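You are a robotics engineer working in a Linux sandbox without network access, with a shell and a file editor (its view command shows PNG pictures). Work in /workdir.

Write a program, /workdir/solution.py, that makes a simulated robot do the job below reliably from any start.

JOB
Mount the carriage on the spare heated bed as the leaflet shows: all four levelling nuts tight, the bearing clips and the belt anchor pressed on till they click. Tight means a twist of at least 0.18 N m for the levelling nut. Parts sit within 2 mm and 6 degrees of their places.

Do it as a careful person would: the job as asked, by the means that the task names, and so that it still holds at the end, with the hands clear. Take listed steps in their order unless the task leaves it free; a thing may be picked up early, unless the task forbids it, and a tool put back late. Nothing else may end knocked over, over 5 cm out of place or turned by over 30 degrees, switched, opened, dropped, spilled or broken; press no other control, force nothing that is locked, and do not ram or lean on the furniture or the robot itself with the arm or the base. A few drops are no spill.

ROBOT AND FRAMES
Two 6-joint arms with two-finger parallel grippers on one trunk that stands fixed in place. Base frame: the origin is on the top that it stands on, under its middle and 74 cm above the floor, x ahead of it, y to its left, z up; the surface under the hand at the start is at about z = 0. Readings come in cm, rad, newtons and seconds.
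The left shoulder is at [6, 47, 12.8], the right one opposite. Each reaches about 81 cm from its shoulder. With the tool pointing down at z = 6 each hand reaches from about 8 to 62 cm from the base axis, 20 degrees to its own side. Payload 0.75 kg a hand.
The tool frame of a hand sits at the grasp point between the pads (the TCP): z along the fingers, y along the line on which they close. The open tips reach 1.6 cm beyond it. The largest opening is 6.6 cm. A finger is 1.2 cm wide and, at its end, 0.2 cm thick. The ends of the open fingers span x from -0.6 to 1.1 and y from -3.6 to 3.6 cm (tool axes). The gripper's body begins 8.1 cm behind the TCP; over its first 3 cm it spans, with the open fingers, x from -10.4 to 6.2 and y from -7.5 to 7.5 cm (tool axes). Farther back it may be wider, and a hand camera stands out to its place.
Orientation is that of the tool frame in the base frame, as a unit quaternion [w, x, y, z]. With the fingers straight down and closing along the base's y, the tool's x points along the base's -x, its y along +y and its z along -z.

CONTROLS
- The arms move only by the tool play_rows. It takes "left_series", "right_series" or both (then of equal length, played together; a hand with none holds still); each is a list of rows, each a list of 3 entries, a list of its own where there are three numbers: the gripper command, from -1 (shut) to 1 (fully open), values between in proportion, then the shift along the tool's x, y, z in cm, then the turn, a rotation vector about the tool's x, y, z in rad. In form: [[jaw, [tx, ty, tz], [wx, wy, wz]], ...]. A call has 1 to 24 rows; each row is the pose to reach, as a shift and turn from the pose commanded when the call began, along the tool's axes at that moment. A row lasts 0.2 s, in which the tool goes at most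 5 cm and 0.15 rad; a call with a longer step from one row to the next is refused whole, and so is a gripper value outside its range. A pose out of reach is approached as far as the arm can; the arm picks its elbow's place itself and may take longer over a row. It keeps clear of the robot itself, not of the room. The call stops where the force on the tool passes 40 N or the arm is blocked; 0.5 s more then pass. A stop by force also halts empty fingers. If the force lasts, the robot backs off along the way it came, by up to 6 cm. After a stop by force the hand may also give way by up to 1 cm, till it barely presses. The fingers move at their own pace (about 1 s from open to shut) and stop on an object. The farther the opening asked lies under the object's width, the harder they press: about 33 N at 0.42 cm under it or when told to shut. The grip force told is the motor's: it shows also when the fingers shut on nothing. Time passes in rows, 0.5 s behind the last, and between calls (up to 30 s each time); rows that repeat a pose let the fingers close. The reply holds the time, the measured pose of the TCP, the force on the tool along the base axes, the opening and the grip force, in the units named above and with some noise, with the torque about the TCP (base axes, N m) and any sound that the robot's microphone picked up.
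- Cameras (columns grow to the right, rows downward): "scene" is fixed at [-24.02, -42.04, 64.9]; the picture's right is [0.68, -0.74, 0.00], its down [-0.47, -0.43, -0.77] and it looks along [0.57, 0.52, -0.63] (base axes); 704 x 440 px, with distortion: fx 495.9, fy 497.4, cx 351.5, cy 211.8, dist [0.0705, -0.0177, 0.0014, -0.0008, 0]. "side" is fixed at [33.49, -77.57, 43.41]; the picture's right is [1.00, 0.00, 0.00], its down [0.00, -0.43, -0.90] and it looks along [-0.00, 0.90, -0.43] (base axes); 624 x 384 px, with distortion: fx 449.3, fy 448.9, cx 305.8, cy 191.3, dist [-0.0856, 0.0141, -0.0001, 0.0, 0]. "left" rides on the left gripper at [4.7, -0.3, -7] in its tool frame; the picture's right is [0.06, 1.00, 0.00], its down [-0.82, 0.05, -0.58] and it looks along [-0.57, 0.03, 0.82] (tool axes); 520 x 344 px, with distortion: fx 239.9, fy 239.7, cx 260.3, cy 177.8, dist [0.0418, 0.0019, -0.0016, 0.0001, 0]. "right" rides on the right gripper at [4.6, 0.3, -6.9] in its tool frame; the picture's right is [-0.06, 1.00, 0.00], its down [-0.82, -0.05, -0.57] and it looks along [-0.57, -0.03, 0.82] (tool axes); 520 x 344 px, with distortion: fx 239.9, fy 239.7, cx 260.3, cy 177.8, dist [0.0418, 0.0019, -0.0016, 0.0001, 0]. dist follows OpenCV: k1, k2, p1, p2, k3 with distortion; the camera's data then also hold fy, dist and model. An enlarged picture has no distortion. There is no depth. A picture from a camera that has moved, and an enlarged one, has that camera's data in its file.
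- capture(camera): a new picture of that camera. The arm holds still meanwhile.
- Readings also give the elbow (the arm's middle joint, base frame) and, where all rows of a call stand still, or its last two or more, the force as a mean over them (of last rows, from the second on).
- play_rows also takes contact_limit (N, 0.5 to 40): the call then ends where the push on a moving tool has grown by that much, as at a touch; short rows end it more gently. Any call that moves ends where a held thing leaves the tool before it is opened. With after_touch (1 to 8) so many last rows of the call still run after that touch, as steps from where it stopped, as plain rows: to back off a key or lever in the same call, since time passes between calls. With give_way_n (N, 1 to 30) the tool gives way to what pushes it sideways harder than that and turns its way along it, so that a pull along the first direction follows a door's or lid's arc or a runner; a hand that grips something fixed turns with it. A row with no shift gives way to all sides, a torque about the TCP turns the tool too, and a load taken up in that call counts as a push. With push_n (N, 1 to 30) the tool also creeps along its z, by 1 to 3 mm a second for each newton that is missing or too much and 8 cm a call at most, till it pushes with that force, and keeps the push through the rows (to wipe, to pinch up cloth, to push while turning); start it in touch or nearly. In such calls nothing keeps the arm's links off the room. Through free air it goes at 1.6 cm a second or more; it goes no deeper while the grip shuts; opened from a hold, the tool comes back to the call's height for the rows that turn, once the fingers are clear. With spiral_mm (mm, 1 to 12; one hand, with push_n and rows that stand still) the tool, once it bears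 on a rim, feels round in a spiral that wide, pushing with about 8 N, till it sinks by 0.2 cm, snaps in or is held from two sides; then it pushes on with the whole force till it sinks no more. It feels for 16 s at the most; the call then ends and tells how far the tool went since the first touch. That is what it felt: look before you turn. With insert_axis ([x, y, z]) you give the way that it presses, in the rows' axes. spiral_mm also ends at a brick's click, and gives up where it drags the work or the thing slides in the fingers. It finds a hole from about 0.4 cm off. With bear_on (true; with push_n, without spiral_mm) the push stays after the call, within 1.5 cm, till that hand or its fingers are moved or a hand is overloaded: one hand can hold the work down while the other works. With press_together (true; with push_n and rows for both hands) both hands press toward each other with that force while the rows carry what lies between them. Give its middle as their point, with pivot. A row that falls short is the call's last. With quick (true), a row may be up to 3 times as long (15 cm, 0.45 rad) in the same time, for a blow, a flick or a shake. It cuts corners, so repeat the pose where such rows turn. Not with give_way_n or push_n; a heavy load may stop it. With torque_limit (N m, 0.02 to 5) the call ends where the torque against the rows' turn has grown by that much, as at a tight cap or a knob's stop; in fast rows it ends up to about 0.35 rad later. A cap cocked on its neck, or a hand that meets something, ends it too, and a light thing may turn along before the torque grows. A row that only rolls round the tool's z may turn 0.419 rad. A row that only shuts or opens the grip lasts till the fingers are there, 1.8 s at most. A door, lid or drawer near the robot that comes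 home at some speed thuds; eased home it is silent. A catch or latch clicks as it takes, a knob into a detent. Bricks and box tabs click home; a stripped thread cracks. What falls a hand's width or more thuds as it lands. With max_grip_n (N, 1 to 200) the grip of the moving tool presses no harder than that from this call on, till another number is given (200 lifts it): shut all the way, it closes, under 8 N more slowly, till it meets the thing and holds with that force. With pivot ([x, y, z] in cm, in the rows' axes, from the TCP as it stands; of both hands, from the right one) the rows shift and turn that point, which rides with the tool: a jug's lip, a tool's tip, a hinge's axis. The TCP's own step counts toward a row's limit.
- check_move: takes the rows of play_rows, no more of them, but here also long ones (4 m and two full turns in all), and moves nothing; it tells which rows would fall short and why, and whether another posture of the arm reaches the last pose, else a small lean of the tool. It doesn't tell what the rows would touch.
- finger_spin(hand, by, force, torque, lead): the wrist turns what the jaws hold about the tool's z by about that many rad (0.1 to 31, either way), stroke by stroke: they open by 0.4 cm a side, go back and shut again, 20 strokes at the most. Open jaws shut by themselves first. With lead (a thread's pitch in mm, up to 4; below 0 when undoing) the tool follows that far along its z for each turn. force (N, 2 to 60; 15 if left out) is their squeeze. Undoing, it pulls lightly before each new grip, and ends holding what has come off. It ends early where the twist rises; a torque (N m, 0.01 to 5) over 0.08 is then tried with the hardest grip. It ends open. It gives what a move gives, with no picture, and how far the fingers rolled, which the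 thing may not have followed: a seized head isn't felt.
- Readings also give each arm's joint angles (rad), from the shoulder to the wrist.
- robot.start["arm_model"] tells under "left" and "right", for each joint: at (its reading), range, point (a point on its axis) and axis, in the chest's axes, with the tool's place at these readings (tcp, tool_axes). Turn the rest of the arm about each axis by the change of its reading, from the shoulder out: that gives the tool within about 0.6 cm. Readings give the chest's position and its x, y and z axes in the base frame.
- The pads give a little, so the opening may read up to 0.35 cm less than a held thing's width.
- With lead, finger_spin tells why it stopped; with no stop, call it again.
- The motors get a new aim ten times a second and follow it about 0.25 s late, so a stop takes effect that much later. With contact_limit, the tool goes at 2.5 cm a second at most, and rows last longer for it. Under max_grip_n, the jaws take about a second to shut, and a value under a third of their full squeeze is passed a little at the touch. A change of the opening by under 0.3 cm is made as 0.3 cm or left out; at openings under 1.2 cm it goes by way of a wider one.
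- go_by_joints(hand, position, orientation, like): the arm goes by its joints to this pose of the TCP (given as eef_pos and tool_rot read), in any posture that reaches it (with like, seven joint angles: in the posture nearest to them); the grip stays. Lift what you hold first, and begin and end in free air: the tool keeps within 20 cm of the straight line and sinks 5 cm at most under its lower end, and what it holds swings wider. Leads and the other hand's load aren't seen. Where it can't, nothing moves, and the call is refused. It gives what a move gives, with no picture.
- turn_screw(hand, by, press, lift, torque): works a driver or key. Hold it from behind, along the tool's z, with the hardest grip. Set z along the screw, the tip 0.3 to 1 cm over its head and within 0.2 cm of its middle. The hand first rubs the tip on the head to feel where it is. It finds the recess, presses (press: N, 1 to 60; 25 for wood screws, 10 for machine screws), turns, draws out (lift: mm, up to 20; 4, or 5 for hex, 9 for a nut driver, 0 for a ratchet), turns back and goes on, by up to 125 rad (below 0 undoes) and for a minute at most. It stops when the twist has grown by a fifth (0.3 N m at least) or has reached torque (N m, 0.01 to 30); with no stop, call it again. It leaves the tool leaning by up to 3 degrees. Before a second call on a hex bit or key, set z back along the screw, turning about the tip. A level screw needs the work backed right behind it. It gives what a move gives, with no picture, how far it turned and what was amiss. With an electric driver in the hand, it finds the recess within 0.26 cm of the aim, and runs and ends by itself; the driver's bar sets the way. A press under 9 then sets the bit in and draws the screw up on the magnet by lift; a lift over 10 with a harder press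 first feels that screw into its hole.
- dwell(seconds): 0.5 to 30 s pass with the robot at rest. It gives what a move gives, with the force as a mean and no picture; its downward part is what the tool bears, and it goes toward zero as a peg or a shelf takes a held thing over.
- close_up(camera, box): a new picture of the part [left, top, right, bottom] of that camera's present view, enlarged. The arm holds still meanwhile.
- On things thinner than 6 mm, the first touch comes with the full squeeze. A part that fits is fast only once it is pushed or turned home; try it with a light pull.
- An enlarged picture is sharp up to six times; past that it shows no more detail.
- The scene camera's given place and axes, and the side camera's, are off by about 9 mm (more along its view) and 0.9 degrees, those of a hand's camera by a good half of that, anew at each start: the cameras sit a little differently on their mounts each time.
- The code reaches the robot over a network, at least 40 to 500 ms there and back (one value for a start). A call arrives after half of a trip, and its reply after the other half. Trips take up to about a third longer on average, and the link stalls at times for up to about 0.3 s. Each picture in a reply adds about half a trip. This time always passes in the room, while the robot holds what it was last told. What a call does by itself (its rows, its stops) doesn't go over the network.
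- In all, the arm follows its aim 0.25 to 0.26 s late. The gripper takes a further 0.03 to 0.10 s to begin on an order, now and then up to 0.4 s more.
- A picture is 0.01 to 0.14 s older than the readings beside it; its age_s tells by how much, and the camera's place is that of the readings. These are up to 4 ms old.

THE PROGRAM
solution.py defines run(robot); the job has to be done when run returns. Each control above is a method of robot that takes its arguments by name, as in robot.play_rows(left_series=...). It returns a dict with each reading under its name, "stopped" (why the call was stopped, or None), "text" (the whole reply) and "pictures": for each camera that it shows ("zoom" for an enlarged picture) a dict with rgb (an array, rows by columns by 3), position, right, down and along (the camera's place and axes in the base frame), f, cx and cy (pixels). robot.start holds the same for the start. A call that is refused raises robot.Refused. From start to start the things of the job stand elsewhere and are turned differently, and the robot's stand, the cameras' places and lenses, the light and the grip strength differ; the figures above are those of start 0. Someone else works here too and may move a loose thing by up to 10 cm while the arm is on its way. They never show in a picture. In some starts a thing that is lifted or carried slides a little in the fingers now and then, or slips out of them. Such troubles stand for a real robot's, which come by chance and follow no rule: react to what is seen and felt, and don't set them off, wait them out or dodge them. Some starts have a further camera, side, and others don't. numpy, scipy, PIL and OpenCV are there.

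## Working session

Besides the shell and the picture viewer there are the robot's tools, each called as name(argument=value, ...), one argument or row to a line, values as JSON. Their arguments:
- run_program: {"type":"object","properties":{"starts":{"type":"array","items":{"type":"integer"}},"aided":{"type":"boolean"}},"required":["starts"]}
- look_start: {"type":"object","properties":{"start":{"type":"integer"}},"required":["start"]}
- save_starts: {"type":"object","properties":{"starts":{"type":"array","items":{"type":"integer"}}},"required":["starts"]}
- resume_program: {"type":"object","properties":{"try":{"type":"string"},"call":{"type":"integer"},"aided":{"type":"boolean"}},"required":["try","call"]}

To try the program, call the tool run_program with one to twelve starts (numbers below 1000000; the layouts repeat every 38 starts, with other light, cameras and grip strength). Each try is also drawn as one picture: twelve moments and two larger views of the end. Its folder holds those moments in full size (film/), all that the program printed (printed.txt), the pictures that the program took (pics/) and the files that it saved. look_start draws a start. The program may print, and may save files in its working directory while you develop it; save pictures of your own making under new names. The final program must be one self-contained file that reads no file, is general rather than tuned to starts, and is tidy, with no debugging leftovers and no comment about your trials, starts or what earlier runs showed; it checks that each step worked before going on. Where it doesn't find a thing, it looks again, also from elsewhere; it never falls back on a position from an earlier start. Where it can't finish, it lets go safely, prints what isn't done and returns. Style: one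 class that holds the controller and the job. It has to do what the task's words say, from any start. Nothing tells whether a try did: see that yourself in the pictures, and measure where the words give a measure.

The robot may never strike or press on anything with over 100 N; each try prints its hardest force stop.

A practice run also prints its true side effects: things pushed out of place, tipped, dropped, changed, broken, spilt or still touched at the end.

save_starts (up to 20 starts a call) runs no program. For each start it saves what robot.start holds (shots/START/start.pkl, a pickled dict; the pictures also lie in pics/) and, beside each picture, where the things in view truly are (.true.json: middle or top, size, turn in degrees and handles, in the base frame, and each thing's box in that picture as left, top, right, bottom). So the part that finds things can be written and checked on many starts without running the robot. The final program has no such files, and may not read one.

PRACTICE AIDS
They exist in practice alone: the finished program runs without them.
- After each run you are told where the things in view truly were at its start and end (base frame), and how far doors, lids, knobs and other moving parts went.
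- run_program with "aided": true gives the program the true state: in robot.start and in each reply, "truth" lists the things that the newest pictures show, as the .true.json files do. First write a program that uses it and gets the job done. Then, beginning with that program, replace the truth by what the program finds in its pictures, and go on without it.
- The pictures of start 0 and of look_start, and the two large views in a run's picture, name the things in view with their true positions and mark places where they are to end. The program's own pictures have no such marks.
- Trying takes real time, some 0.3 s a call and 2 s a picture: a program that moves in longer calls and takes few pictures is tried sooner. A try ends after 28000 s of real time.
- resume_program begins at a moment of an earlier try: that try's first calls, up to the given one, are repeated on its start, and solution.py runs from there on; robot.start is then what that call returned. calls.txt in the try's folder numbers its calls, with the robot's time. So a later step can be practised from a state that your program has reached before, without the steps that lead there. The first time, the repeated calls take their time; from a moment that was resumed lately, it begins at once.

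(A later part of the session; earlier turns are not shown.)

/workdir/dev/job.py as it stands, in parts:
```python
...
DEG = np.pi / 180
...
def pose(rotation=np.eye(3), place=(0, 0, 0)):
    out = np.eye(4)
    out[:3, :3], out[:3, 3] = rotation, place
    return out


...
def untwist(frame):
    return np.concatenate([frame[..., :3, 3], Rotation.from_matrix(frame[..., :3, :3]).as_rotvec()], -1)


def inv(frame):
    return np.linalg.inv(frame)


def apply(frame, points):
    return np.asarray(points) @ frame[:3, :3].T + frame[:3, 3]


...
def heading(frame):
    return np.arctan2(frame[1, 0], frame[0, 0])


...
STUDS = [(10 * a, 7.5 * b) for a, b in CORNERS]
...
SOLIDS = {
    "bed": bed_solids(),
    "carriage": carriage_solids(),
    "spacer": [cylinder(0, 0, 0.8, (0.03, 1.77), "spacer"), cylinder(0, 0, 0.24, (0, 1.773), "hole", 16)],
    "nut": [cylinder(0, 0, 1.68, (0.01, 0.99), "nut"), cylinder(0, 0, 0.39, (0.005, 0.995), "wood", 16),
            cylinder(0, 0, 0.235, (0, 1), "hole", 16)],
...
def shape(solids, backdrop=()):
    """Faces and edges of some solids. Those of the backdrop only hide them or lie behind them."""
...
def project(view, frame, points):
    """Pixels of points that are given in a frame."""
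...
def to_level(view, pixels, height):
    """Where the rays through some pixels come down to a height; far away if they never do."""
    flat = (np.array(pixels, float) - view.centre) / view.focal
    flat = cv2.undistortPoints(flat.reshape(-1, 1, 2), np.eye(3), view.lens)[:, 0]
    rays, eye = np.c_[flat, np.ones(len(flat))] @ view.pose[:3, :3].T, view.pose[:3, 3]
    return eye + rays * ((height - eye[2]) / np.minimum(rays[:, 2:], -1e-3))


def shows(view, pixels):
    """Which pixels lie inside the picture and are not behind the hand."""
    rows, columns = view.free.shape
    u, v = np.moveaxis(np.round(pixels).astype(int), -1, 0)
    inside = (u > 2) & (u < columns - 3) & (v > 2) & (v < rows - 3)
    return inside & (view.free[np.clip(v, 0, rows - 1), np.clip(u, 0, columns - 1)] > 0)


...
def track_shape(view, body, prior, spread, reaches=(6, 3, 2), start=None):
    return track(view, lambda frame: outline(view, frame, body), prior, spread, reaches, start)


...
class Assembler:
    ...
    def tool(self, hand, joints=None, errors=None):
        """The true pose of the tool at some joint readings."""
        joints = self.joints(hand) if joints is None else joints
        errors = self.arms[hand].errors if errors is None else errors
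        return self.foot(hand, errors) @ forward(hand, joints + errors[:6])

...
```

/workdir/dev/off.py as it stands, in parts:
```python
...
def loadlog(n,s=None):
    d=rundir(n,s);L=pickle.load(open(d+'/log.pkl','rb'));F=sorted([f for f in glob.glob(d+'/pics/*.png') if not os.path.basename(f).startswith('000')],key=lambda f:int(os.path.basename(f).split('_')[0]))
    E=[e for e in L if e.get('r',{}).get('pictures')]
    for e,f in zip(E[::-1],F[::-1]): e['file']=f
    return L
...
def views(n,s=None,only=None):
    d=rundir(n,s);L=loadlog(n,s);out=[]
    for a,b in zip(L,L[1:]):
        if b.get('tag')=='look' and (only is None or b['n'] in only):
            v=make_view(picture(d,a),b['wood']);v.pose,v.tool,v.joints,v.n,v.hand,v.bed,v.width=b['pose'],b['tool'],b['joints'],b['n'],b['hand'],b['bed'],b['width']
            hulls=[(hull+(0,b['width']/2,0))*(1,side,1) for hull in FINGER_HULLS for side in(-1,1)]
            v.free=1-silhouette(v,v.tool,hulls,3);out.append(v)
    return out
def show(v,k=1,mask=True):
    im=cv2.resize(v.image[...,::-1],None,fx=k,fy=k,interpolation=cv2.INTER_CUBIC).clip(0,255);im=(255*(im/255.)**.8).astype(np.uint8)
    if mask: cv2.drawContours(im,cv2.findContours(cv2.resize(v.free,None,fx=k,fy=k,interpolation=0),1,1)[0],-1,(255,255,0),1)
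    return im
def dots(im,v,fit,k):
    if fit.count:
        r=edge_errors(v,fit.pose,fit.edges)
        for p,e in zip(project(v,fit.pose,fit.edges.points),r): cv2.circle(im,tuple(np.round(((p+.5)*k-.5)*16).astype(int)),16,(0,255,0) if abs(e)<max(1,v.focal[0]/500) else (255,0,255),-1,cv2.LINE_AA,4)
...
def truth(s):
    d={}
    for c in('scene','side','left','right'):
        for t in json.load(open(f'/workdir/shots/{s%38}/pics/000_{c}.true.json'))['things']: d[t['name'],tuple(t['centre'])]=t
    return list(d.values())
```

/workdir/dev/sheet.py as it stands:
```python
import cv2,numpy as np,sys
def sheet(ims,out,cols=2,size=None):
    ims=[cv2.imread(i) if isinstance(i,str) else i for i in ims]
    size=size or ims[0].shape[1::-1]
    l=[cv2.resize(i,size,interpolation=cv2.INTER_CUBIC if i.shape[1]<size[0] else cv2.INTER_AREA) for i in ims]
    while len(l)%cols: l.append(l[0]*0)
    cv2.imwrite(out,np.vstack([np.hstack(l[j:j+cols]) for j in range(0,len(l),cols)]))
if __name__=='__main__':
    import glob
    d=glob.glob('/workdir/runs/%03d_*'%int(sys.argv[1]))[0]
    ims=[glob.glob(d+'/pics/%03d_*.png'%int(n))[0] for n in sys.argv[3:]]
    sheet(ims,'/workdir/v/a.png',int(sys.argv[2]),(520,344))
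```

```bash
cd /workdir; cat runs/009_start0/dev.txt
```

```text
[75 168s] [34.32  8.09  1.1 ] [89.5 89.5 61.5 56.5 56.5 56.5 79.5 78.5 78.5 78.5 78.5 78.5 78.5 53.5 53.5 53.5 53.5 54.5 54.5 55.5 56.5 56.5 58.5 74.5 78.5 79.5 85.5 89.5]
[75 168s] [('bearing', 47.7, 18.1, 0.8), ('nut', 47.6, 0.1, 0.9), ('spacer', 45.3, -17.7, 0.93), ('spacer', 22.6, -13.9, 0.92), ('spacer', 8.3, -13.6, 0.83), ('nut', 53.7, -17.6, 0.95), ('nut', 45.8, -23.9, 0.87), ('bearing', 41.0, -12.2, 0.78), ('bearing', 22.4, -21.0, 0.64), ('clip', 49.1, -12.5, 0.89), ('clip', 18.5, -16.4, 0.83), ('anchor', 8.4, -2.0, 0.82), ('spacer', 18.5, -0.9, 0.86), ('nut', 20.6, -30.9, 0.8), ('bearing', 55.2, -11.7, 0.54), ('clip', 21.5, -7.1, 0.86), ('clip', 16.5, 3.3, 0.86)]
[87 188s] pick True [ 45.44 -17.52  -0.03] 1.29
[91 194s] align 4.58 [ 0.03  0.15 -0.01] -3.483017576946428e-05 0.1294141005719042 [0.06 0.1  0.09] [ -0.3    0.    -2.45   0.15  -0.05 -44.72]
[92 194s] align 3.6799999999999997 [ 0.04  0.14 -0.84] -0.00018208851739615092 0.21173001414119594 [0.05 0.1  0.15] [ -0.3    0.    -2.45   0.15  -0.05 -44.72]
[94 196s] align 3.6799999999999997 [0.2  0.24 0.35] 0.0008994207015281559 0.6200662592826318 [0.04 0.13 0.18] [ -0.41   0.06  -2.56   0.69   0.03 -44.56]
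[96 198s] align 3.6799999999999997 [0.13 0.05 0.25] -0.0004671241606931732 0.3306232585873602 [0.06 0.12 0.23] [ -0.41   0.06  -2.56   0.69   0.03 -44.56]
[98 200s] align 3.6799999999999997 [-0.01  0.15  0.18] -0.0027903008122320038 0.6022822648989992 [0.01 0.06 0.23] [ -0.41   0.06  -2.56   0.69   0.03 -44.56]
[100 201s] align 3.6799999999999997 [-0.13 -0.07 -0.07] 0.0003069236177059147 0.21056623471649719 [0.07 0.04 0.25] [ -0.41   0.06  -2.56   0.69   0.03 -44.56]
[102 203s] align 3.6799999999999997 [ 0.02  0.05 -0.17] 0.002561441882080505 0.7290237605294358 [0.04 0.1  0.24] [ -0.39   0.06  -2.58   0.82   0.03 -44.53]
[104 205s] align 3.6799999999999997 [-0.05 -0.16 -0.25] 0.002790024324191826 0.6618632562148402 [0.01 0.09 0.26] [ -0.38   0.05  -2.61   0.92  -0.04 -44.97]
[106 206s] align 3.6799999999999997 [0.16 0.08 0.3 ] -0.0021315644075043097 0.7058221936111121 [0.02 0.05 0.26] [ -0.38   0.07  -2.61   0.96   0.4  -45.03]
[108 209s] lower 2.88 [-0.09 -0.07  3.27 -0.26 -0.15  0.23] [-0.7, -1.3, 9.6] 1.29
[109 211s] lower 3.6799999999999997 [-0.05 -0.03  3.38 -0.17  0.19 -0.08] [-3.4, -8.1, -2.1] 1.29
[110 211s] align 3.6799999999999997 [0.04 0.05 0.33] 0.0014017549442935976 0.41169833728156663 [0.03 0.04 0.29] [ -0.38   0.07  -2.62   1.39   0.38 -45.15]
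[112 212s] align 3.6799999999999997 [0.03 0.04 0.03] -0.0003293381244497853 0.5448519626011982 [0.03 0.12 0.3 ] [ -0.38   0.07  -2.62   1.65   0.5  -45.18]
[114 214s] align 3.6799999999999997 [-0.08 -0.2  -0.18] 0.0007001264867829061 0.3775098001484799 [0.05 0.09 0.31] [ -0.38   0.07  -2.62   1.64   0.64 -45.19]
[116 216s] align 3.6799999999999997 [-0.02 -0.02 -0.24] 0.004899842839953212 0.7495958715895545 [0.1  0.08 0.33] [ -0.37   0.06  -2.63   2.05   0.67 -45.25]
[118 217s] align 3.6799999999999997 [0.05 0.1  0.24] -0.0004355186869432225 0.5887957783974053 [0.   0.04 0.3 ] [ -0.38   0.07  -2.62   2.37   0.94 -45.34]
[120 219s] align 3.6799999999999997 [0.   0.14 0.23] 2.828965640384511e-05 0.26299769487714114 [0.03 0.13 0.33] [ -0.38   0.08  -2.62   2.48   0.96 -45.32]
[122 220s] align 3.6799999999999997 [0.1  0.1  0.11] 0.0013591031731487264 0.46033428449915065 [0.05 0.06 0.34] [ -0.39   0.08  -2.61   2.14   0.83 -45.59]
[124 222s] align 3.6799999999999997 [-0.03 -0.19 -0.16] 0.0001559265690875963 0.5950905602314017 [0.02 0.06 0.33] [ -0.39   0.08  -2.61   2.18   0.87 -45.49]
[126 225s] lower 2.88 [-0.06 -0.16  3.23 -0.06 -0.07  0.09] [-1.1, -0.9, 12.7] 1.29
[127 226s] lower 3.6799999999999997 [-0.05 -0.16  3.27 -0.4   0.39  0.1 ] [-2.7, -7.2, -0.4] 1.29
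[128 226s] align 3.6799999999999997 [-0.03  0.17  0.46] -0.001366135132682076 0.588897097897768 [0.05 0.07 0.36] [ -0.38   0.08  -2.62   2.51   0.96 -45.4 ]
[130 228s] align 3.6799999999999997 [ 0.09 -0.01  0.13] -0.0007138503697631042 0.3408049156229389 [0.05 0.08 0.37] [ -0.38   0.08  -2.62   2.75   1.07 -45.54]
[132 230s] align 3.6799999999999997 [ 0.   -0.18 -0.09] 0.00022770100022351152 0.3561819489343855 [0.03 0.09 0.38] [ -0.38   0.07  -2.63   2.4    0.9  -45.78]
[134 231s] align 3.6799999999999997 [-0.13 -0.21 -0.22] 0.0004292690945516607 0.4971528886891881 [0.02 0.09 0.38] [ -0.38   0.08  -2.62   2.55   0.94 -46.  ]
[136 233s] align 3.6799999999999997 [0.02 0.03 0.13] -0.00013298863219074263 0.22000046704249676 [-0.02  0.07  0.37] [ -0.38   0.08  -2.62   2.57   1.   -46.14]
[138 235s] align 3.6799999999999997 [0.01 0.05 0.13] 9.958888580483944e-05 0.26057386441235597 [0.02 0.12 0.37] [ -0.38   0.08  -2.63   2.52   0.95 -46.25]
[140 236s] align 3.6799999999999997 [-0.01  0.05  0.09] 8.182119330201865e-05 0.29003419566789046 [-0.01  0.15  0.37] [ -0.38   0.07  -2.63   2.51   0.97 -46.22]
[142 238s] align 3.6799999999999997 [ 0.07 -0.03  0.07] 0.00012514991943597992 0.5516925629425257 [-0.02  0.12  0.35] [ -0.38   0.08  -2.64   2.41   1.23 -46.29]
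[144 241s] lower 2.88 [ 0.08 -0.06  3.22 -0.29 -0.41  0.32] [0.0, 2.3, 15.0] 1.29
[145 242s] lower 3.6799999999999997 [-0.02 -0.07  3.58 -0.22  0.13  0.05] [-0.8, -1.1, -3.3] 1.29
[146 242s] align 3.6799999999999997 [0.05 0.11 0.13] -0.00017784442734680595 0.14630220022444657 [0.01 0.05 0.38] [ -0.37   0.08  -2.64   2.53   1.19 -46.77]
[148 244s] align 3.6799999999999997 [-0.02 -0.02 -0.12] 0.00018017770024492452 0.3440206022410741 [0.03 0.12 0.41] [ -0.37   0.08  -2.64   2.53   1.19 -46.77]
[149 246s] lower 2.88 [ 0.2   0.15  3.11  0.09 -0.63  0.29] [0.5, 1.9, 13.9] 1.29
[150 248s] lower -0.1 [ 0.45  0.55  2.27  1.61 -2.37 -0.05] [-1.2, 0.1, 30.5] 1.39
[151 250s] lower 3.6799999999999997 [0.03 0.01 3.56 0.22 0.19 0.17] [-3.1, -6.6, -2.7] 1.39
[151 250s] insert False
[163 267s] pick True [ 22.59 -13.75   0.01] 1.22
[168 276s] align 4.58 [-0.12 -0.2   0.01] -0.013747595618821589 1.3674955579492554 [-0.08  0.1  -0.03] [ -0.13  -0.    -2.12   0.48  -1.33 -74.57]
[170 277s] align 4.58 [-0.1  -0.19  0.1 ] -0.01944012323753209 1.5177551113845085 [-0.09  0.06 -0.04] [ -0.12   0.    -2.12   0.67  -1.68 -74.54]
[172 279s] align 4.58 [0.13 0.18 0.54] -0.0033315714788701056 0.7518794152404215 [-0.12  0.06 -0.02] [ -0.12   0.01  -2.11   0.77  -2.07 -74.51]
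[174 281s] align 4.58 [0.07 0.24 0.17] -0.001318267730183083 0.5489513941986386 [-0.07  0.18 -0.02] [ -0.17  -0.    -2.03   1.1   -1.92 -74.54]
[176 282s] align 4.58 [-0.57 -0.48  0.5 ] -0.02470011326281136 2.294965394579408 [-0.07  0.18 -0.02] [ -0.18  -0.    -2.01   1.17  -1.89 -74.38]
[177 282s] align 4.58 [-0.57 -0.48  0.5 ] -0.02372674840271703 2.3220127613094963 [-0.07  0.18 -0.02] [ -0.18   0.    -2.01   1.22  -1.89 -74.8 ]
[178 282s] align 4.58 [-0.57 -0.48  0.5 ] -0.018204223147723197 2.2072830763174407 [-0.07  0.18 -0.02] [ -0.18   0.    -2.     1.22  -1.73 -74.82]
[179 282s] align 4.58 [-0.57 -0.48  0.5 ] -0.023789925684157515 2.3398177217854044 [-0.07  0.18 -0.02] [ -0.18   0.    -2.01   1.23  -1.9  -74.89]
[180 282s] align 3.6799999999999997 [-0.57 -0.48 -0.4 ] -0.02094700139641007 2.320323346726096 [-0.07  0.18 -0.02] [ -0.18   0.    -2.     1.28  -1.84 -74.94]
[182 285s] align 3.6799999999999997 [ 0.01 -0.04  0.54] 0.0006699345129966334 0.28931531106705066 [-0.07  0.18 -0.02] [ -0.18   0.    -2.     1.17  -1.87 -74.78]
[184 287s] align 3.6799999999999997 [-0.11  0.06 -1.14] -0.0017422279647792524 0.4975588252905894 [-0.07  0.18 -0.02] [ -0.18   0.    -2.01   1.19  -1.81 -74.75]
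[186 288s] align 3.6799999999999997 [0.31 0.02 0.69] -0.005790599079892099 0.8245109722034363 [-0.09  0.14 -0.01] [ -0.18   0.    -2.     1.16  -1.78 -74.8 ]
[188 290s] align 3.6799999999999997 [-0.19 -0.07 -1.13] -0.006289045563901446 0.9159889415372177 [-0.09  0.14 -0.01] [ -0.18   0.    -2.01   1.14  -1.79 -75.12]
[190 292s] align 3.6799999999999997 [0.31 0.02 1.05] -0.0033067351465004397 0.6885720678434168 [-0.06  0.    0.01] [ -0.18   0.    -2.     1.2   -1.78 -75.19]
[192 293s] align 3.6799999999999997 [ 0.16 -0.04  1.03] -0.00592503612671065 0.8333244230042386 [-0.13  0.12  0.  ] [ -0.18   0.    -2.     1.16  -1.78 -75.06]
[194 295s] align 3.6799999999999997 [0.02 0.12 0.05] -0.00034023759092302537 0.21795126240957824 [-0.05  0.04  0.03] [ -0.18   0.    -2.01   1.19  -1.79 -74.9 ]
[196 298s] lower 2.88 [-0.03  0.13  3.4   0.39 -0.41  0.06] [-2.6, -3.0, -2.8] 1.39
[197 299s] lower 3.6799999999999997 [-0.02 -0.16  2.4  -0.38  0.24 -0.03] [-0.3, 0.3, -0.9] 1.39
[198 299s] align 3.6799999999999997 [0.03 0.07 1.3 ] 4.947397820230901e-06 0.2623966767295241 [-0.13  0.07  0.03] [ -0.17  -0.    -2.01   1.09  -2.06 -74.93]
[200 301s] align 3.6799999999999997 [-0.03 -0.02 -0.76] -0.00018952663353365823 0.36114136792519436 [-0.13  0.07  0.03] [ -0.18   0.    -2.01   1.19  -1.74 -75.1 ]
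[202 302s] align 3.6799999999999997 [0.06 0.12 0.42] -0.0005001152823400525 0.24678848428796035 [-0.09  0.04  0.05] [ -0.18   0.    -2.01   1.18  -1.79 -75.07]
[204 304s] align 3.6799999999999997 [0.12 0.06 0.15] -0.0001016720611094489 0.24706538694665667 [-0.02  0.1   0.05] [ -0.18   0.    -2.01   1.15  -1.8  -74.97]
[206 305s] align 3.6799999999999997 [-0.02  0.    1.13] 0.0004748636074456238 0.5149033318138481 [0.   0.03 0.08] [ -0.18   0.    -2.01   1.23  -1.82 -74.88]
[207 305s] align 3.6799999999999997 [-0.    0.01  1.15] -2.931829150372152e-05 0.5281850077375804 [0.01 0.01 0.09] [ -0.18   0.    -2.     1.24  -1.78 -74.78]
[208 305s] align 3.6799999999999997 [-0.01  0.01  1.16] -0.00038342188053202723 0.5357894268924541 [0.01 0.01 0.1 ] [ -0.18   0.    -2.     1.26  -1.77 -74.82]
[209 305s] align 3.6799999999999997 [-0.01  0.01  1.18] -0.0014686491051313065 0.5791709520958688 [0.01 0.02 0.11] [ -0.18   0.01  -2.     1.3   -1.7  -74.9 ]
[210 308s] lower 2.88 [-0.07 -0.04  2.51 -0.33  0.26  0.45] [8.9, 12.3, 1.0] 1.39
[211 310s] lower -0.1 [-0.01  0.1   0.34  0.3  -0.03  0.07] [8.0, 10.3, 4.5] 1.39
[212 312s] lower 3.6799999999999997 [ 0.02  0.02  2.94  0.12 -0.15 -0.25] [-6.7, -8.1, -1.1] 1.39
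[213 312s] align 3.6799999999999997 [-0.13 -0.11  0.73] -0.0003143717767850564 0.2242776354241758 [-0.1   0.12  0.1 ] [ -0.18   0.    -2.     1.25  -1.7  -75.08]
[215 314s] align 3.6799999999999997 [-0.05 -0.05 -0.3 ] -1.4257015132128946e-05 0.28063076075416055 [-0.14  0.13  0.1 ] [ -0.18   0.    -2.01   1.24  -1.74 -74.94]
[217 315s] align 3.6799999999999997 [0.06 0.07 0.43] 0.00018439230393221684 0.42938747259942955 [-0.14  0.12  0.1 ] [ -0.18   0.    -2.     1.22  -1.72 -74.78]
[219 317s] align 3.6799999999999997 [-0.12 -0.04 -0.73] -0.0019774353746818286 0.7280214710083849 [-0.07  0.14  0.12] [ -0.18   0.    -2.01   1.21  -1.7  -74.95]
[221 318s] align 3.6799999999999997 [0.08 0.01 0.54] -0.0007361519590283018 0.4013352887213634 [-0.12  0.12  0.12] [ -0.17   0.    -2.01   1.19  -1.81 -74.81]
[223 320s] align 3.6799999999999997 [0.05 0.02 0.14] -0.0009421146822800942 0.3918453721879771 [-0.15  0.18  0.11] [ -0.18   0.    -2.     1.2   -1.67 -74.95]
[225 322s] align 3.6799999999999997 [-0.39 -0.29 -1.13] -0.01755003132450715 1.5751331882201438 [-0.15  0.18  0.11] [ -0.17   0.    -2.01   1.25  -1.74 -74.98]
[227 324s] align 3.6799999999999997 [0.26 0.13 1.35] -0.004186051010230542 0.8386192186319532 [-0.07  0.14  0.13] [ -0.18   0.    -2.     1.21  -1.72 -75.21]
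[229 327s] lower 2.88 [ 0.06 -0.13  2.32 -0.29  0.16 -0.01] [7.9, 10.9, 0.7] 1.39
[230 329s] lower -0.1 [ 0.07  0.02  0.37  0.22 -0.26 -0.22] [-0.9, -0.9, 13.4] 1.39
[231 331s] lower 3.6799999999999997 [-0.15  0.06  3.57 -0.18  0.25  0.5 ] [-0.9, -0.2, 1.3] 1.39
[232 331s] align 3.6799999999999997 [0.21 0.03 0.16] -0.0007113418154017042 0.2913788554041021 [0.07 0.04 0.15] [ -0.17   0.    -2.01   1.2   -1.82 -75.24]
[234 333s] align 3.6799999999999997 [ 0.01 -0.01  1.04] -0.001737969685800951 0.6853532502901138 [-0.02  0.14  0.14] [ -0.17   0.    -2.01   1.22  -1.79 -75.17]
[236 335s] align 3.6799999999999997 [0.13 0.1  0.68] -0.00696707958345936 1.0207912463118323 [-0.1   0.11  0.14] [ -0.17   0.    -2.01   1.2   -1.74 -75.29]
[238 336s] align 3.6799999999999997 [ 0.01  0.09 -0.17] -0.000511050583422873 0.25469757172309754 [-0.13  0.16  0.14] [ -0.17   0.    -2.01   1.18  -1.71 -74.97]
[240 338s] align 3.6799999999999997 [-0.08 -0.05 -0.13] 0.0017559079740976087 0.4605074465589201 [-0.15  0.15  0.14] [ -0.17   0.    -2.01   1.17  -1.77 -74.89]
[242 340s] align 3.6799999999999997 [ 0.08  0.17 -0.22] -0.0009778417478306543 0.48504180731763064 [-0.14  0.14  0.14] [ -0.17  -0.    -2.01   1.12  -1.77 -74.96]
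[244 342s] align 3.6799999999999997 [-0.07  0.    0.06] 0.0002622295113676344 0.30448056176088995 [-0.07  0.12  0.15] [ -0.17   0.    -2.01   1.21  -1.79 -74.91]
[246 343s] align 3.6799999999999997 [ 0.14 -0.1   0.11] 0.00043192808211103 0.38855746913278916 [-0.08  0.07  0.18] [ -0.17   0.    -2.01   1.2   -1.76 -74.88]
[248 346s] lower 2.88 [-0.03 -0.36  1.32 -1.22  0.72  0.  ] [8.6, 11.3, -0.6] 1.39
[249 348s] lower -0.1 [ 0.01 -0.08  0.32  0.08  0.   -0.28] [8.5, 10.3, 3.1] 1.39
[250 350s] lower 3.6799999999999997 [-0.07  0.02  3.69  0.18 -0.34  0.13] [-8.2, -10.6, -2.8] 1.39
[250 350s] insert False
```

```bash
cd /workdir/dev; cat >> off.py <<'E'
def fitsheet(n,s,calls,cols=2,k=1.5,out='/workdir/v/a.png',draw=True):
    L=loadlog(n,s);ims=[]
    for v in views(n,s,calls):
        im=show(v,k,False)
        for e in L:
            if draw and e.get('tag')=='fit' and e['view']==v.n: dots(im,v,Record(**e),k)
        cv2.putText(im,'%d '%v.n+' '.join('%.2f/%d'%(e['score'],e['count']) for e in L if e.get('tag')=='fit' and e['view']==v.n)[:70],(5,20),0,.6,(255,255,255),2)
        ims.append(im)
    sheet(ims,out,cols)
E
cat > fs.py <<'E'
from off import *
a=sys.argv;n,s=int(a[1]),int(a[2]);calls=[int(x) for x in a[3].split(',')] if len(a)>3 else None
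if calls is None: print([(e['n'],e['hand'][0]) for e in loadlog(n,s) if e.get('tag')=='look'])
else: fitsheet(n,s,calls,int(a[4]) if len(a)>4 else 2,float(a[5]) if len(a)>5 else 1.3,draw=len(a)<7)
E
python fs.py 9 0; python fs.py 9 0 82,91,106,148,154,252
```

```text
[(7, 'l'), (8, 'l'), (10, 'l'), (12, 'l'), (14, 'l'), (19, 'l'), (21, 'l'), (23, 'l'), (25, 'l'), (27, 'l'), (29, 'l'), (31, 'l'), (33, 'l'), (37, 'l'), (39, 'l'), (45, 'r'), (46, 'r'), (48, 'r'), (50, 'r'), (52, 'r'), (57, 'r'), (59, 'r'), (61, 'r'), (63, 'r'), (66, 'r'), (68, 'r'), (70, 'r'), (72, 'r'), (74, 'r'), (78, 'r'), (80, 'r'), (91, 'r'), (92, 'r'), (94, 'r'), (96, 'r'), (98, 'r'), (100, 'r'), (102, 'r'), (104, 'r'), (106, 'r'), (110, 'r'), (112, 'r'), (114, 'r'), (116, 'r'), (118, 'r'), (120, 'r'), (122, 'r'), (124, 'r'), (128, 'r'), (130, 'r'), (132, 'r'), (134, 'r'), (136, 'r'), (138, 'r'), (140, 'r'), (142, 'r'), (146, 'r'), (148, 'r'), (154, 'r'), (158, 'r'), (160, 'r'), (168, 'r'), (170, 'r'), (172, 'r'), (174, 'r'), (176, 'r'), (177, 'r'), (178, 'r'), (179, 'r'), (180, 'r'), (182, 'r'), (184, 'r'), (186, 'r'), (188, 'r'), (190, 'r'), (192, 'r'), (194, 'r'), (198, 'r'), (200, 'r'), (202, 'r'), (204, 'r'), (206, 'r'), (207, 'r'), (208, 'r'), (209, 'r'), (213, 'r'), (215, 'r'), (217, 'r'), (219, 'r'), (221, 'r'), (223, 'r'), (225, 'r'), (227, 'r'), (232, 'r'), (234, 'r'), (236, 'r'), (238, 'r'), (240, 'r'), (242, 'r'), (244, 'r'), (246, 'r'), (252, 'r')]
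```

View /workdir/v/a.png

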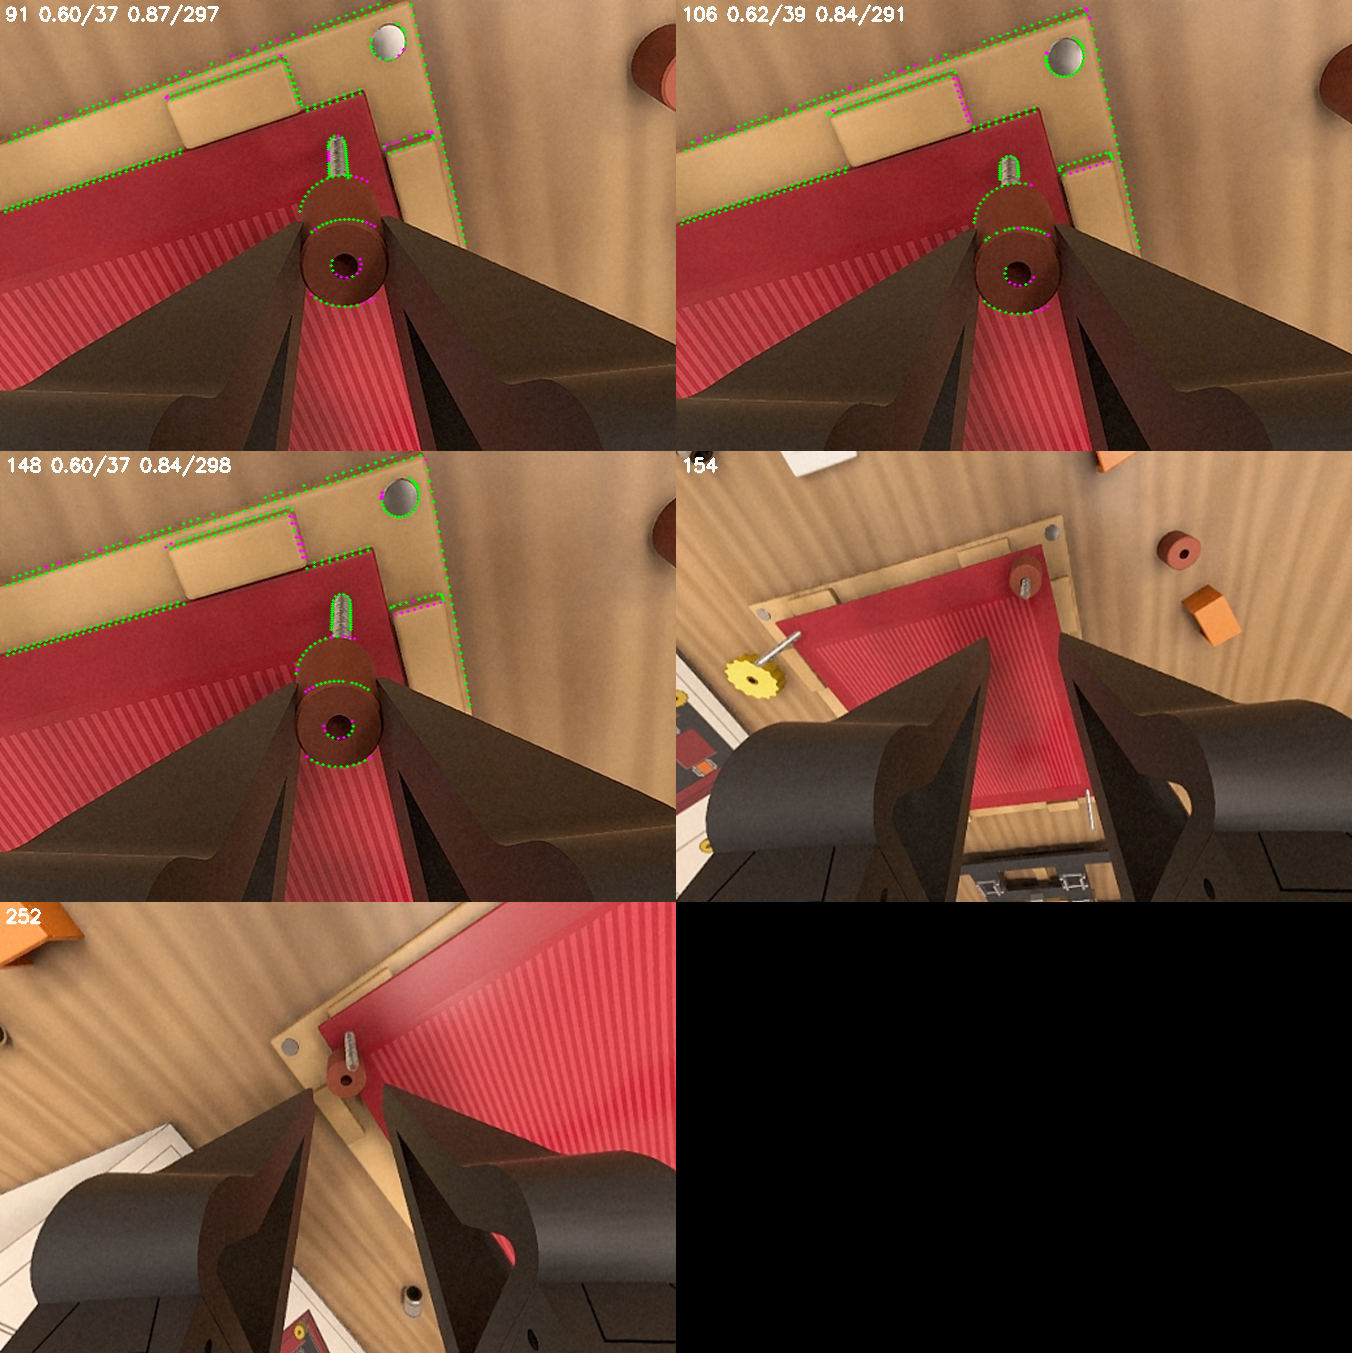

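```bash
cd /workdir/dev; cat > t5.py <<'E'
from off import *
V=views(9,0,[154,252]);ims=[]
for v,(x,y) in zip(V,[(269,95),(267,125)]):
    im=show(v,1,False)[y-50:y+50,x-60:x+60];ims.append(cv2.resize(im,None,fx=5,fy=5,interpolation=cv2.INTER_CUBIC))
sheet(ims,'v/a.png',2)
E
python t5.py; ls ../runs/009_start0/film
```

```text
00_0s.png
01_11s.png
02_41s.png
03_66s.png
04_88s.png
05_117s.png
06_141s.png
07_178s.png
08_209s.png
09_246s.png
10_305s.png
11_352s.png
```

View /workdir/v/a.png

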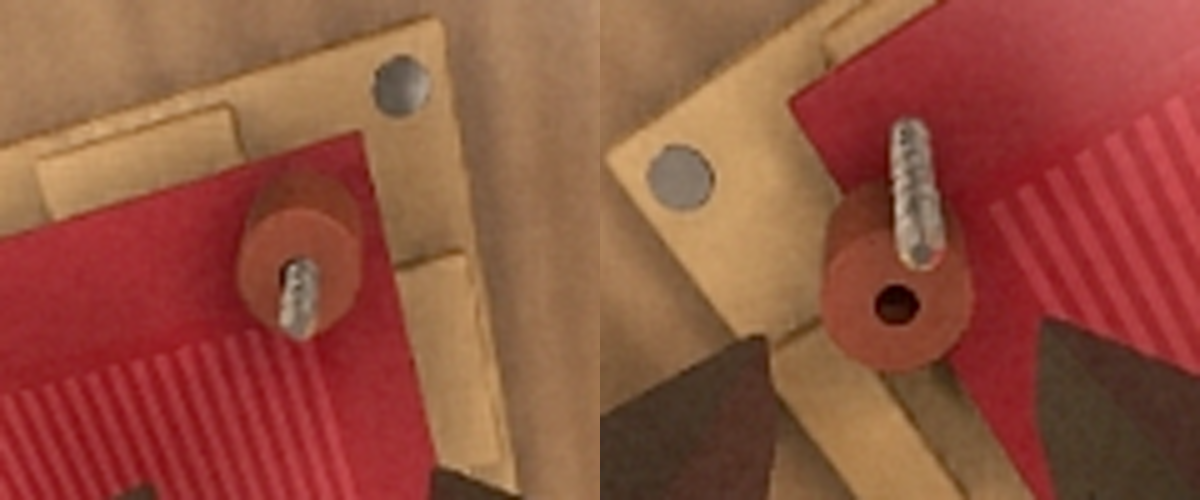

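View /workdir/runs/009_start0/film.png

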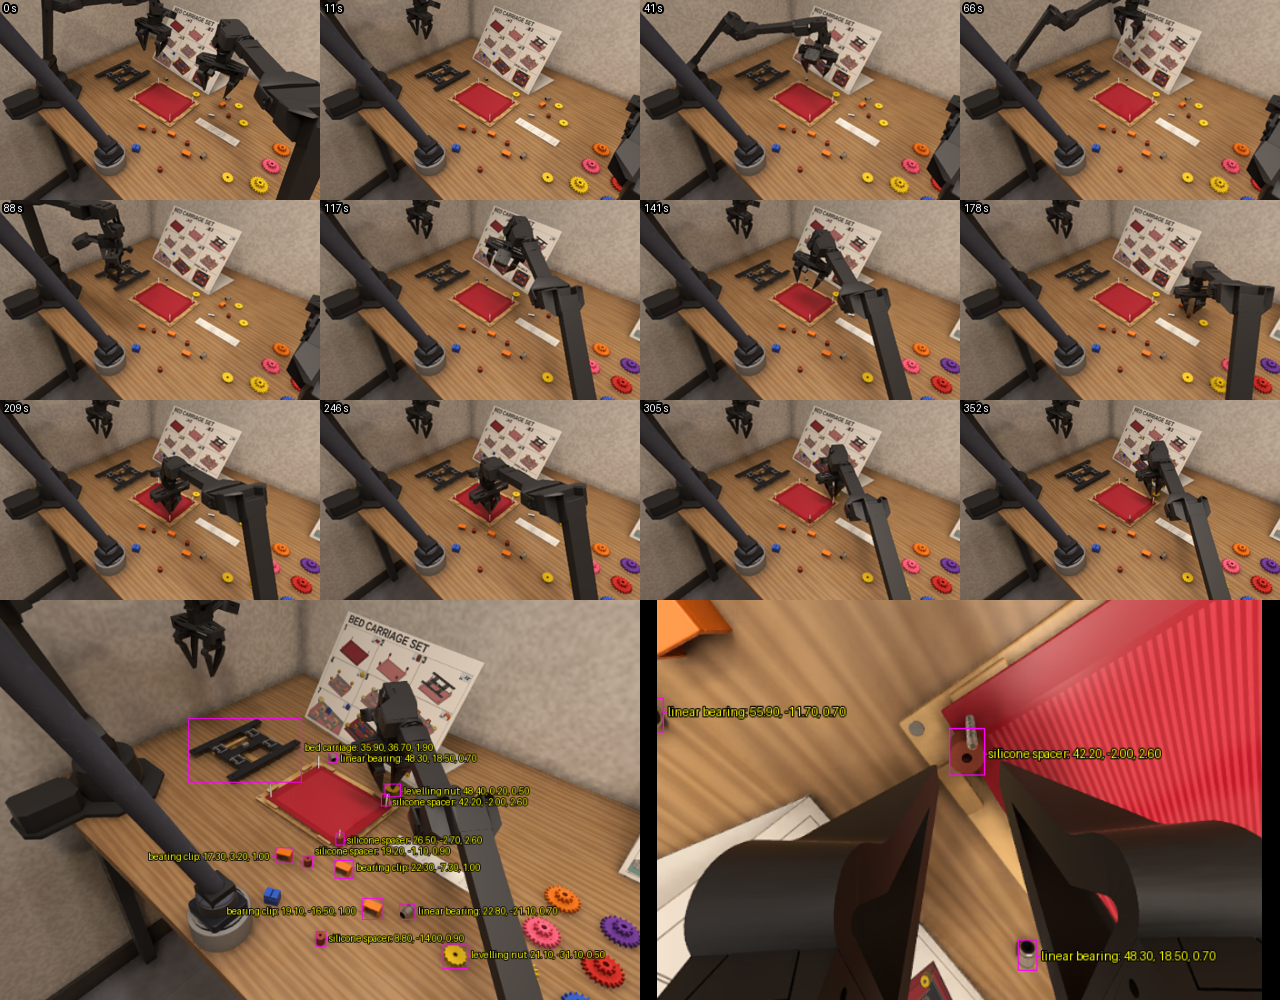

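```bash
cd /workdir/dev; cat > t5.py <<'E'
from off import *
V=views(9,0,[154,252])
for v in V:
    print(v.n,v.tool[:3,3],v.bed[:3,3],heading(v.bed)/DEG)
    f=track_shape(v,shape(SOLIDS['bed']),v.bed,[1]*3+[.1]*3,(6,3,2));print(f.score,f.pose[:3,3],untwist(inv(v.bed)@f.pose)[3:]/DEG)
    print([apply(f.pose,(x,y,0)) for x,y in STUDS])
    for t in truth(0):
        print(t['name'],t['centre'],project(v,np.eye(4),np.array(t['centre'])-[.6,0,0])) if shows(v,project(v,np.eye(4),np.array(t['centre']))) else 0
v=V[0];print(to_level(v,[(269,96)],2.9),to_level(v,[(269,96)],3.5),to_level(v,[(391,78)],1.8))
v=V[1];print(to_level(v,[(266,136)],2.9),to_level(v,[(266,136)],3.5))
E
python t5.py; head -c 1500 ../runs/009_start0/calls.txt; ls ../runs/009_start0 ../runs/009_start0/pics | head -30
```

```text
154 [26.81 -1.69 11.47] [34.32  8.09  1.1 ] 90.38465440418955
0.6542056074766355 [34.22  8.23  1.19] [ 0.16 -0.06  0.  ]
[array([41.79, -1.72,  1.16]), array([26.79, -1.82,  1.2 ]), array([41.65, 18.28,  1.18]), array([26.65, 18.18,  1.22])]
bed carriage [35.9, 36.7, 1.9] [275.59 337.56]
silicone spacer [19.2, -1.1, 0.9] [385.98  73.6 ]
levelling nut [48.4, 0.2, 0.5] [ 60.64 168.09]
bearing clip [17.3, 3.2, 1.0] [410.75 123.96]
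252 [41.88 -1.67  7.04] [34.32  8.09  1.1 ] 90.38465440418955
0.6509433962264151 [34.42  8.16  0.78] [ 0.29  1.84 -0.64]
[array([41.87, -1.86,  1.07]), array([26.87, -1.8 ,  1.14]), array([41.96, 18.13,  0.42]), array([26.96, 18.19,  0.5 ])]
linear bearing [48.3, 18.5, 0.7] [317.34 302.47]
[[26.72 -2.31  2.9 ]] [[26.67 -2.48  3.5 ]] [[18.6  -1.02  1.8 ]]
[[41.91 -1.66  2.9 ]] [[41.79 -1.89  3.5 ]]
1 1.0 s go_by_joints
2 5.5 s play_rows
3 6.4 s go_by_joints
4 10.9 s play_rows
5 11.1 s capture
6 16.1 s play_rows
7 16.3 s capture
8 16.6 s capture
9 20.8 s play_rows
10 21.0 s capture
11 24.5 s play_rows
12 24.7 s capture
13 28.7 s play_rows
14 28.8 s capture
15 33.0 s play_rows
16 37.0 s play_rows
17 40.9 s play_rows
18 44.6 s play_rows
19 44.7 s capture
20 48.3 s play_rows
21 48.5 s capture
22 52.4 s play_rows
23 52.6 s capture
24 56.6 s play_rows
25 56.8 s capture
26 61.4 s play_rows
27 61.6 s capture
28 66.5 s play_rows
29 66.6 s capture
30 70.0 s play_rows
31 70.2 s capture
32 72.6 s play_rows
33 72.8 s capture
34 77.0 s play_rows
35 81.1 s play_rows
36 85.2 s play_rows
37 85.4 s capture
38 88.2 s play_rows
39 88.3 s capture
40 92.2 s play_rows
41 95.8 s play_rows
42 99.5 s play_rows
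43 102.7 s play_rows
44 105.6 s play_rows
45 105.8 s capture
46 106.0 s capture
47 109.8 s play_rows
48 110.0 s capture
49 113.3 s play_rows
50 113.5 s capture
51 117.2 s play_rows
52 117.4 s capture
53 121.6 s play_rows
54 125.5 s play_rows
55 129.3 s play_rows
56 133.0 s play_rows
57 133.2 s capture
58 136.5 s play_rows
59 136.7 s capture
60 140.6 s play_rows
61 140.8 s capture
62 144.8 s play_rows
63 145.0 s capture
64 148.5 s play_rows
65 151.4 s play_rows
66 151.6 s capture
67 154.4 s play_rows
68 154.6 s capture
69 157.2 s play_rows
70 157.4 s capture
71 159.6 s play_rows
72 159.8 s capture
73 163.0 s play_rows
74 163.2 s capture
75 167.9 s play_rows
76 174.0 s play_rows
77 175.7 s p../runs/009_start0:
calls.txt
dev.txt
film
film.png
log.pkl
pics
printed.txt
snap_cal.pkl
solution.py

../runs/009_start0/pics:
000_left.json
000_left.png
000_right.json
000_right.png
000_scene.json
000_scene.png
000_side.json
000_side.png
007_scene.json
007_scene.png
010_left.json
010_left.png
011_left.json
011_left.png
013_left.json
013_left.png
016_left.json
016_left.png
```

```bash
cd /workdir/dev; cat >> off.py <<'E'
def wire(im,v,frame,solids,k,col=(0,255,0)):
    for base,way,m in solids:
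        for ring in (base,base+way):
            P=np.concatenate([np.linspace(a,b,6) for a,b in zip(ring,np.roll(ring,-1,0))])
            cv2.polylines(im,[np.round(((project(v,frame,P)+.5)*k-.5)*16).astype(np.int32)],True,col,1,cv2.LINE_AA,4)
E
cat > t5.py <<'E'
from off import *
V=views(9,0,[154,252,246,168]);ims=[]
for v in V:
    im=show(v,1.6,False);wire(im,v,v.bed,SOLIDS['bed'],1.6);ims.append(im)
sheet(ims,'v/a.png',2)
E
python t5.py
```

```text
(no output)
```

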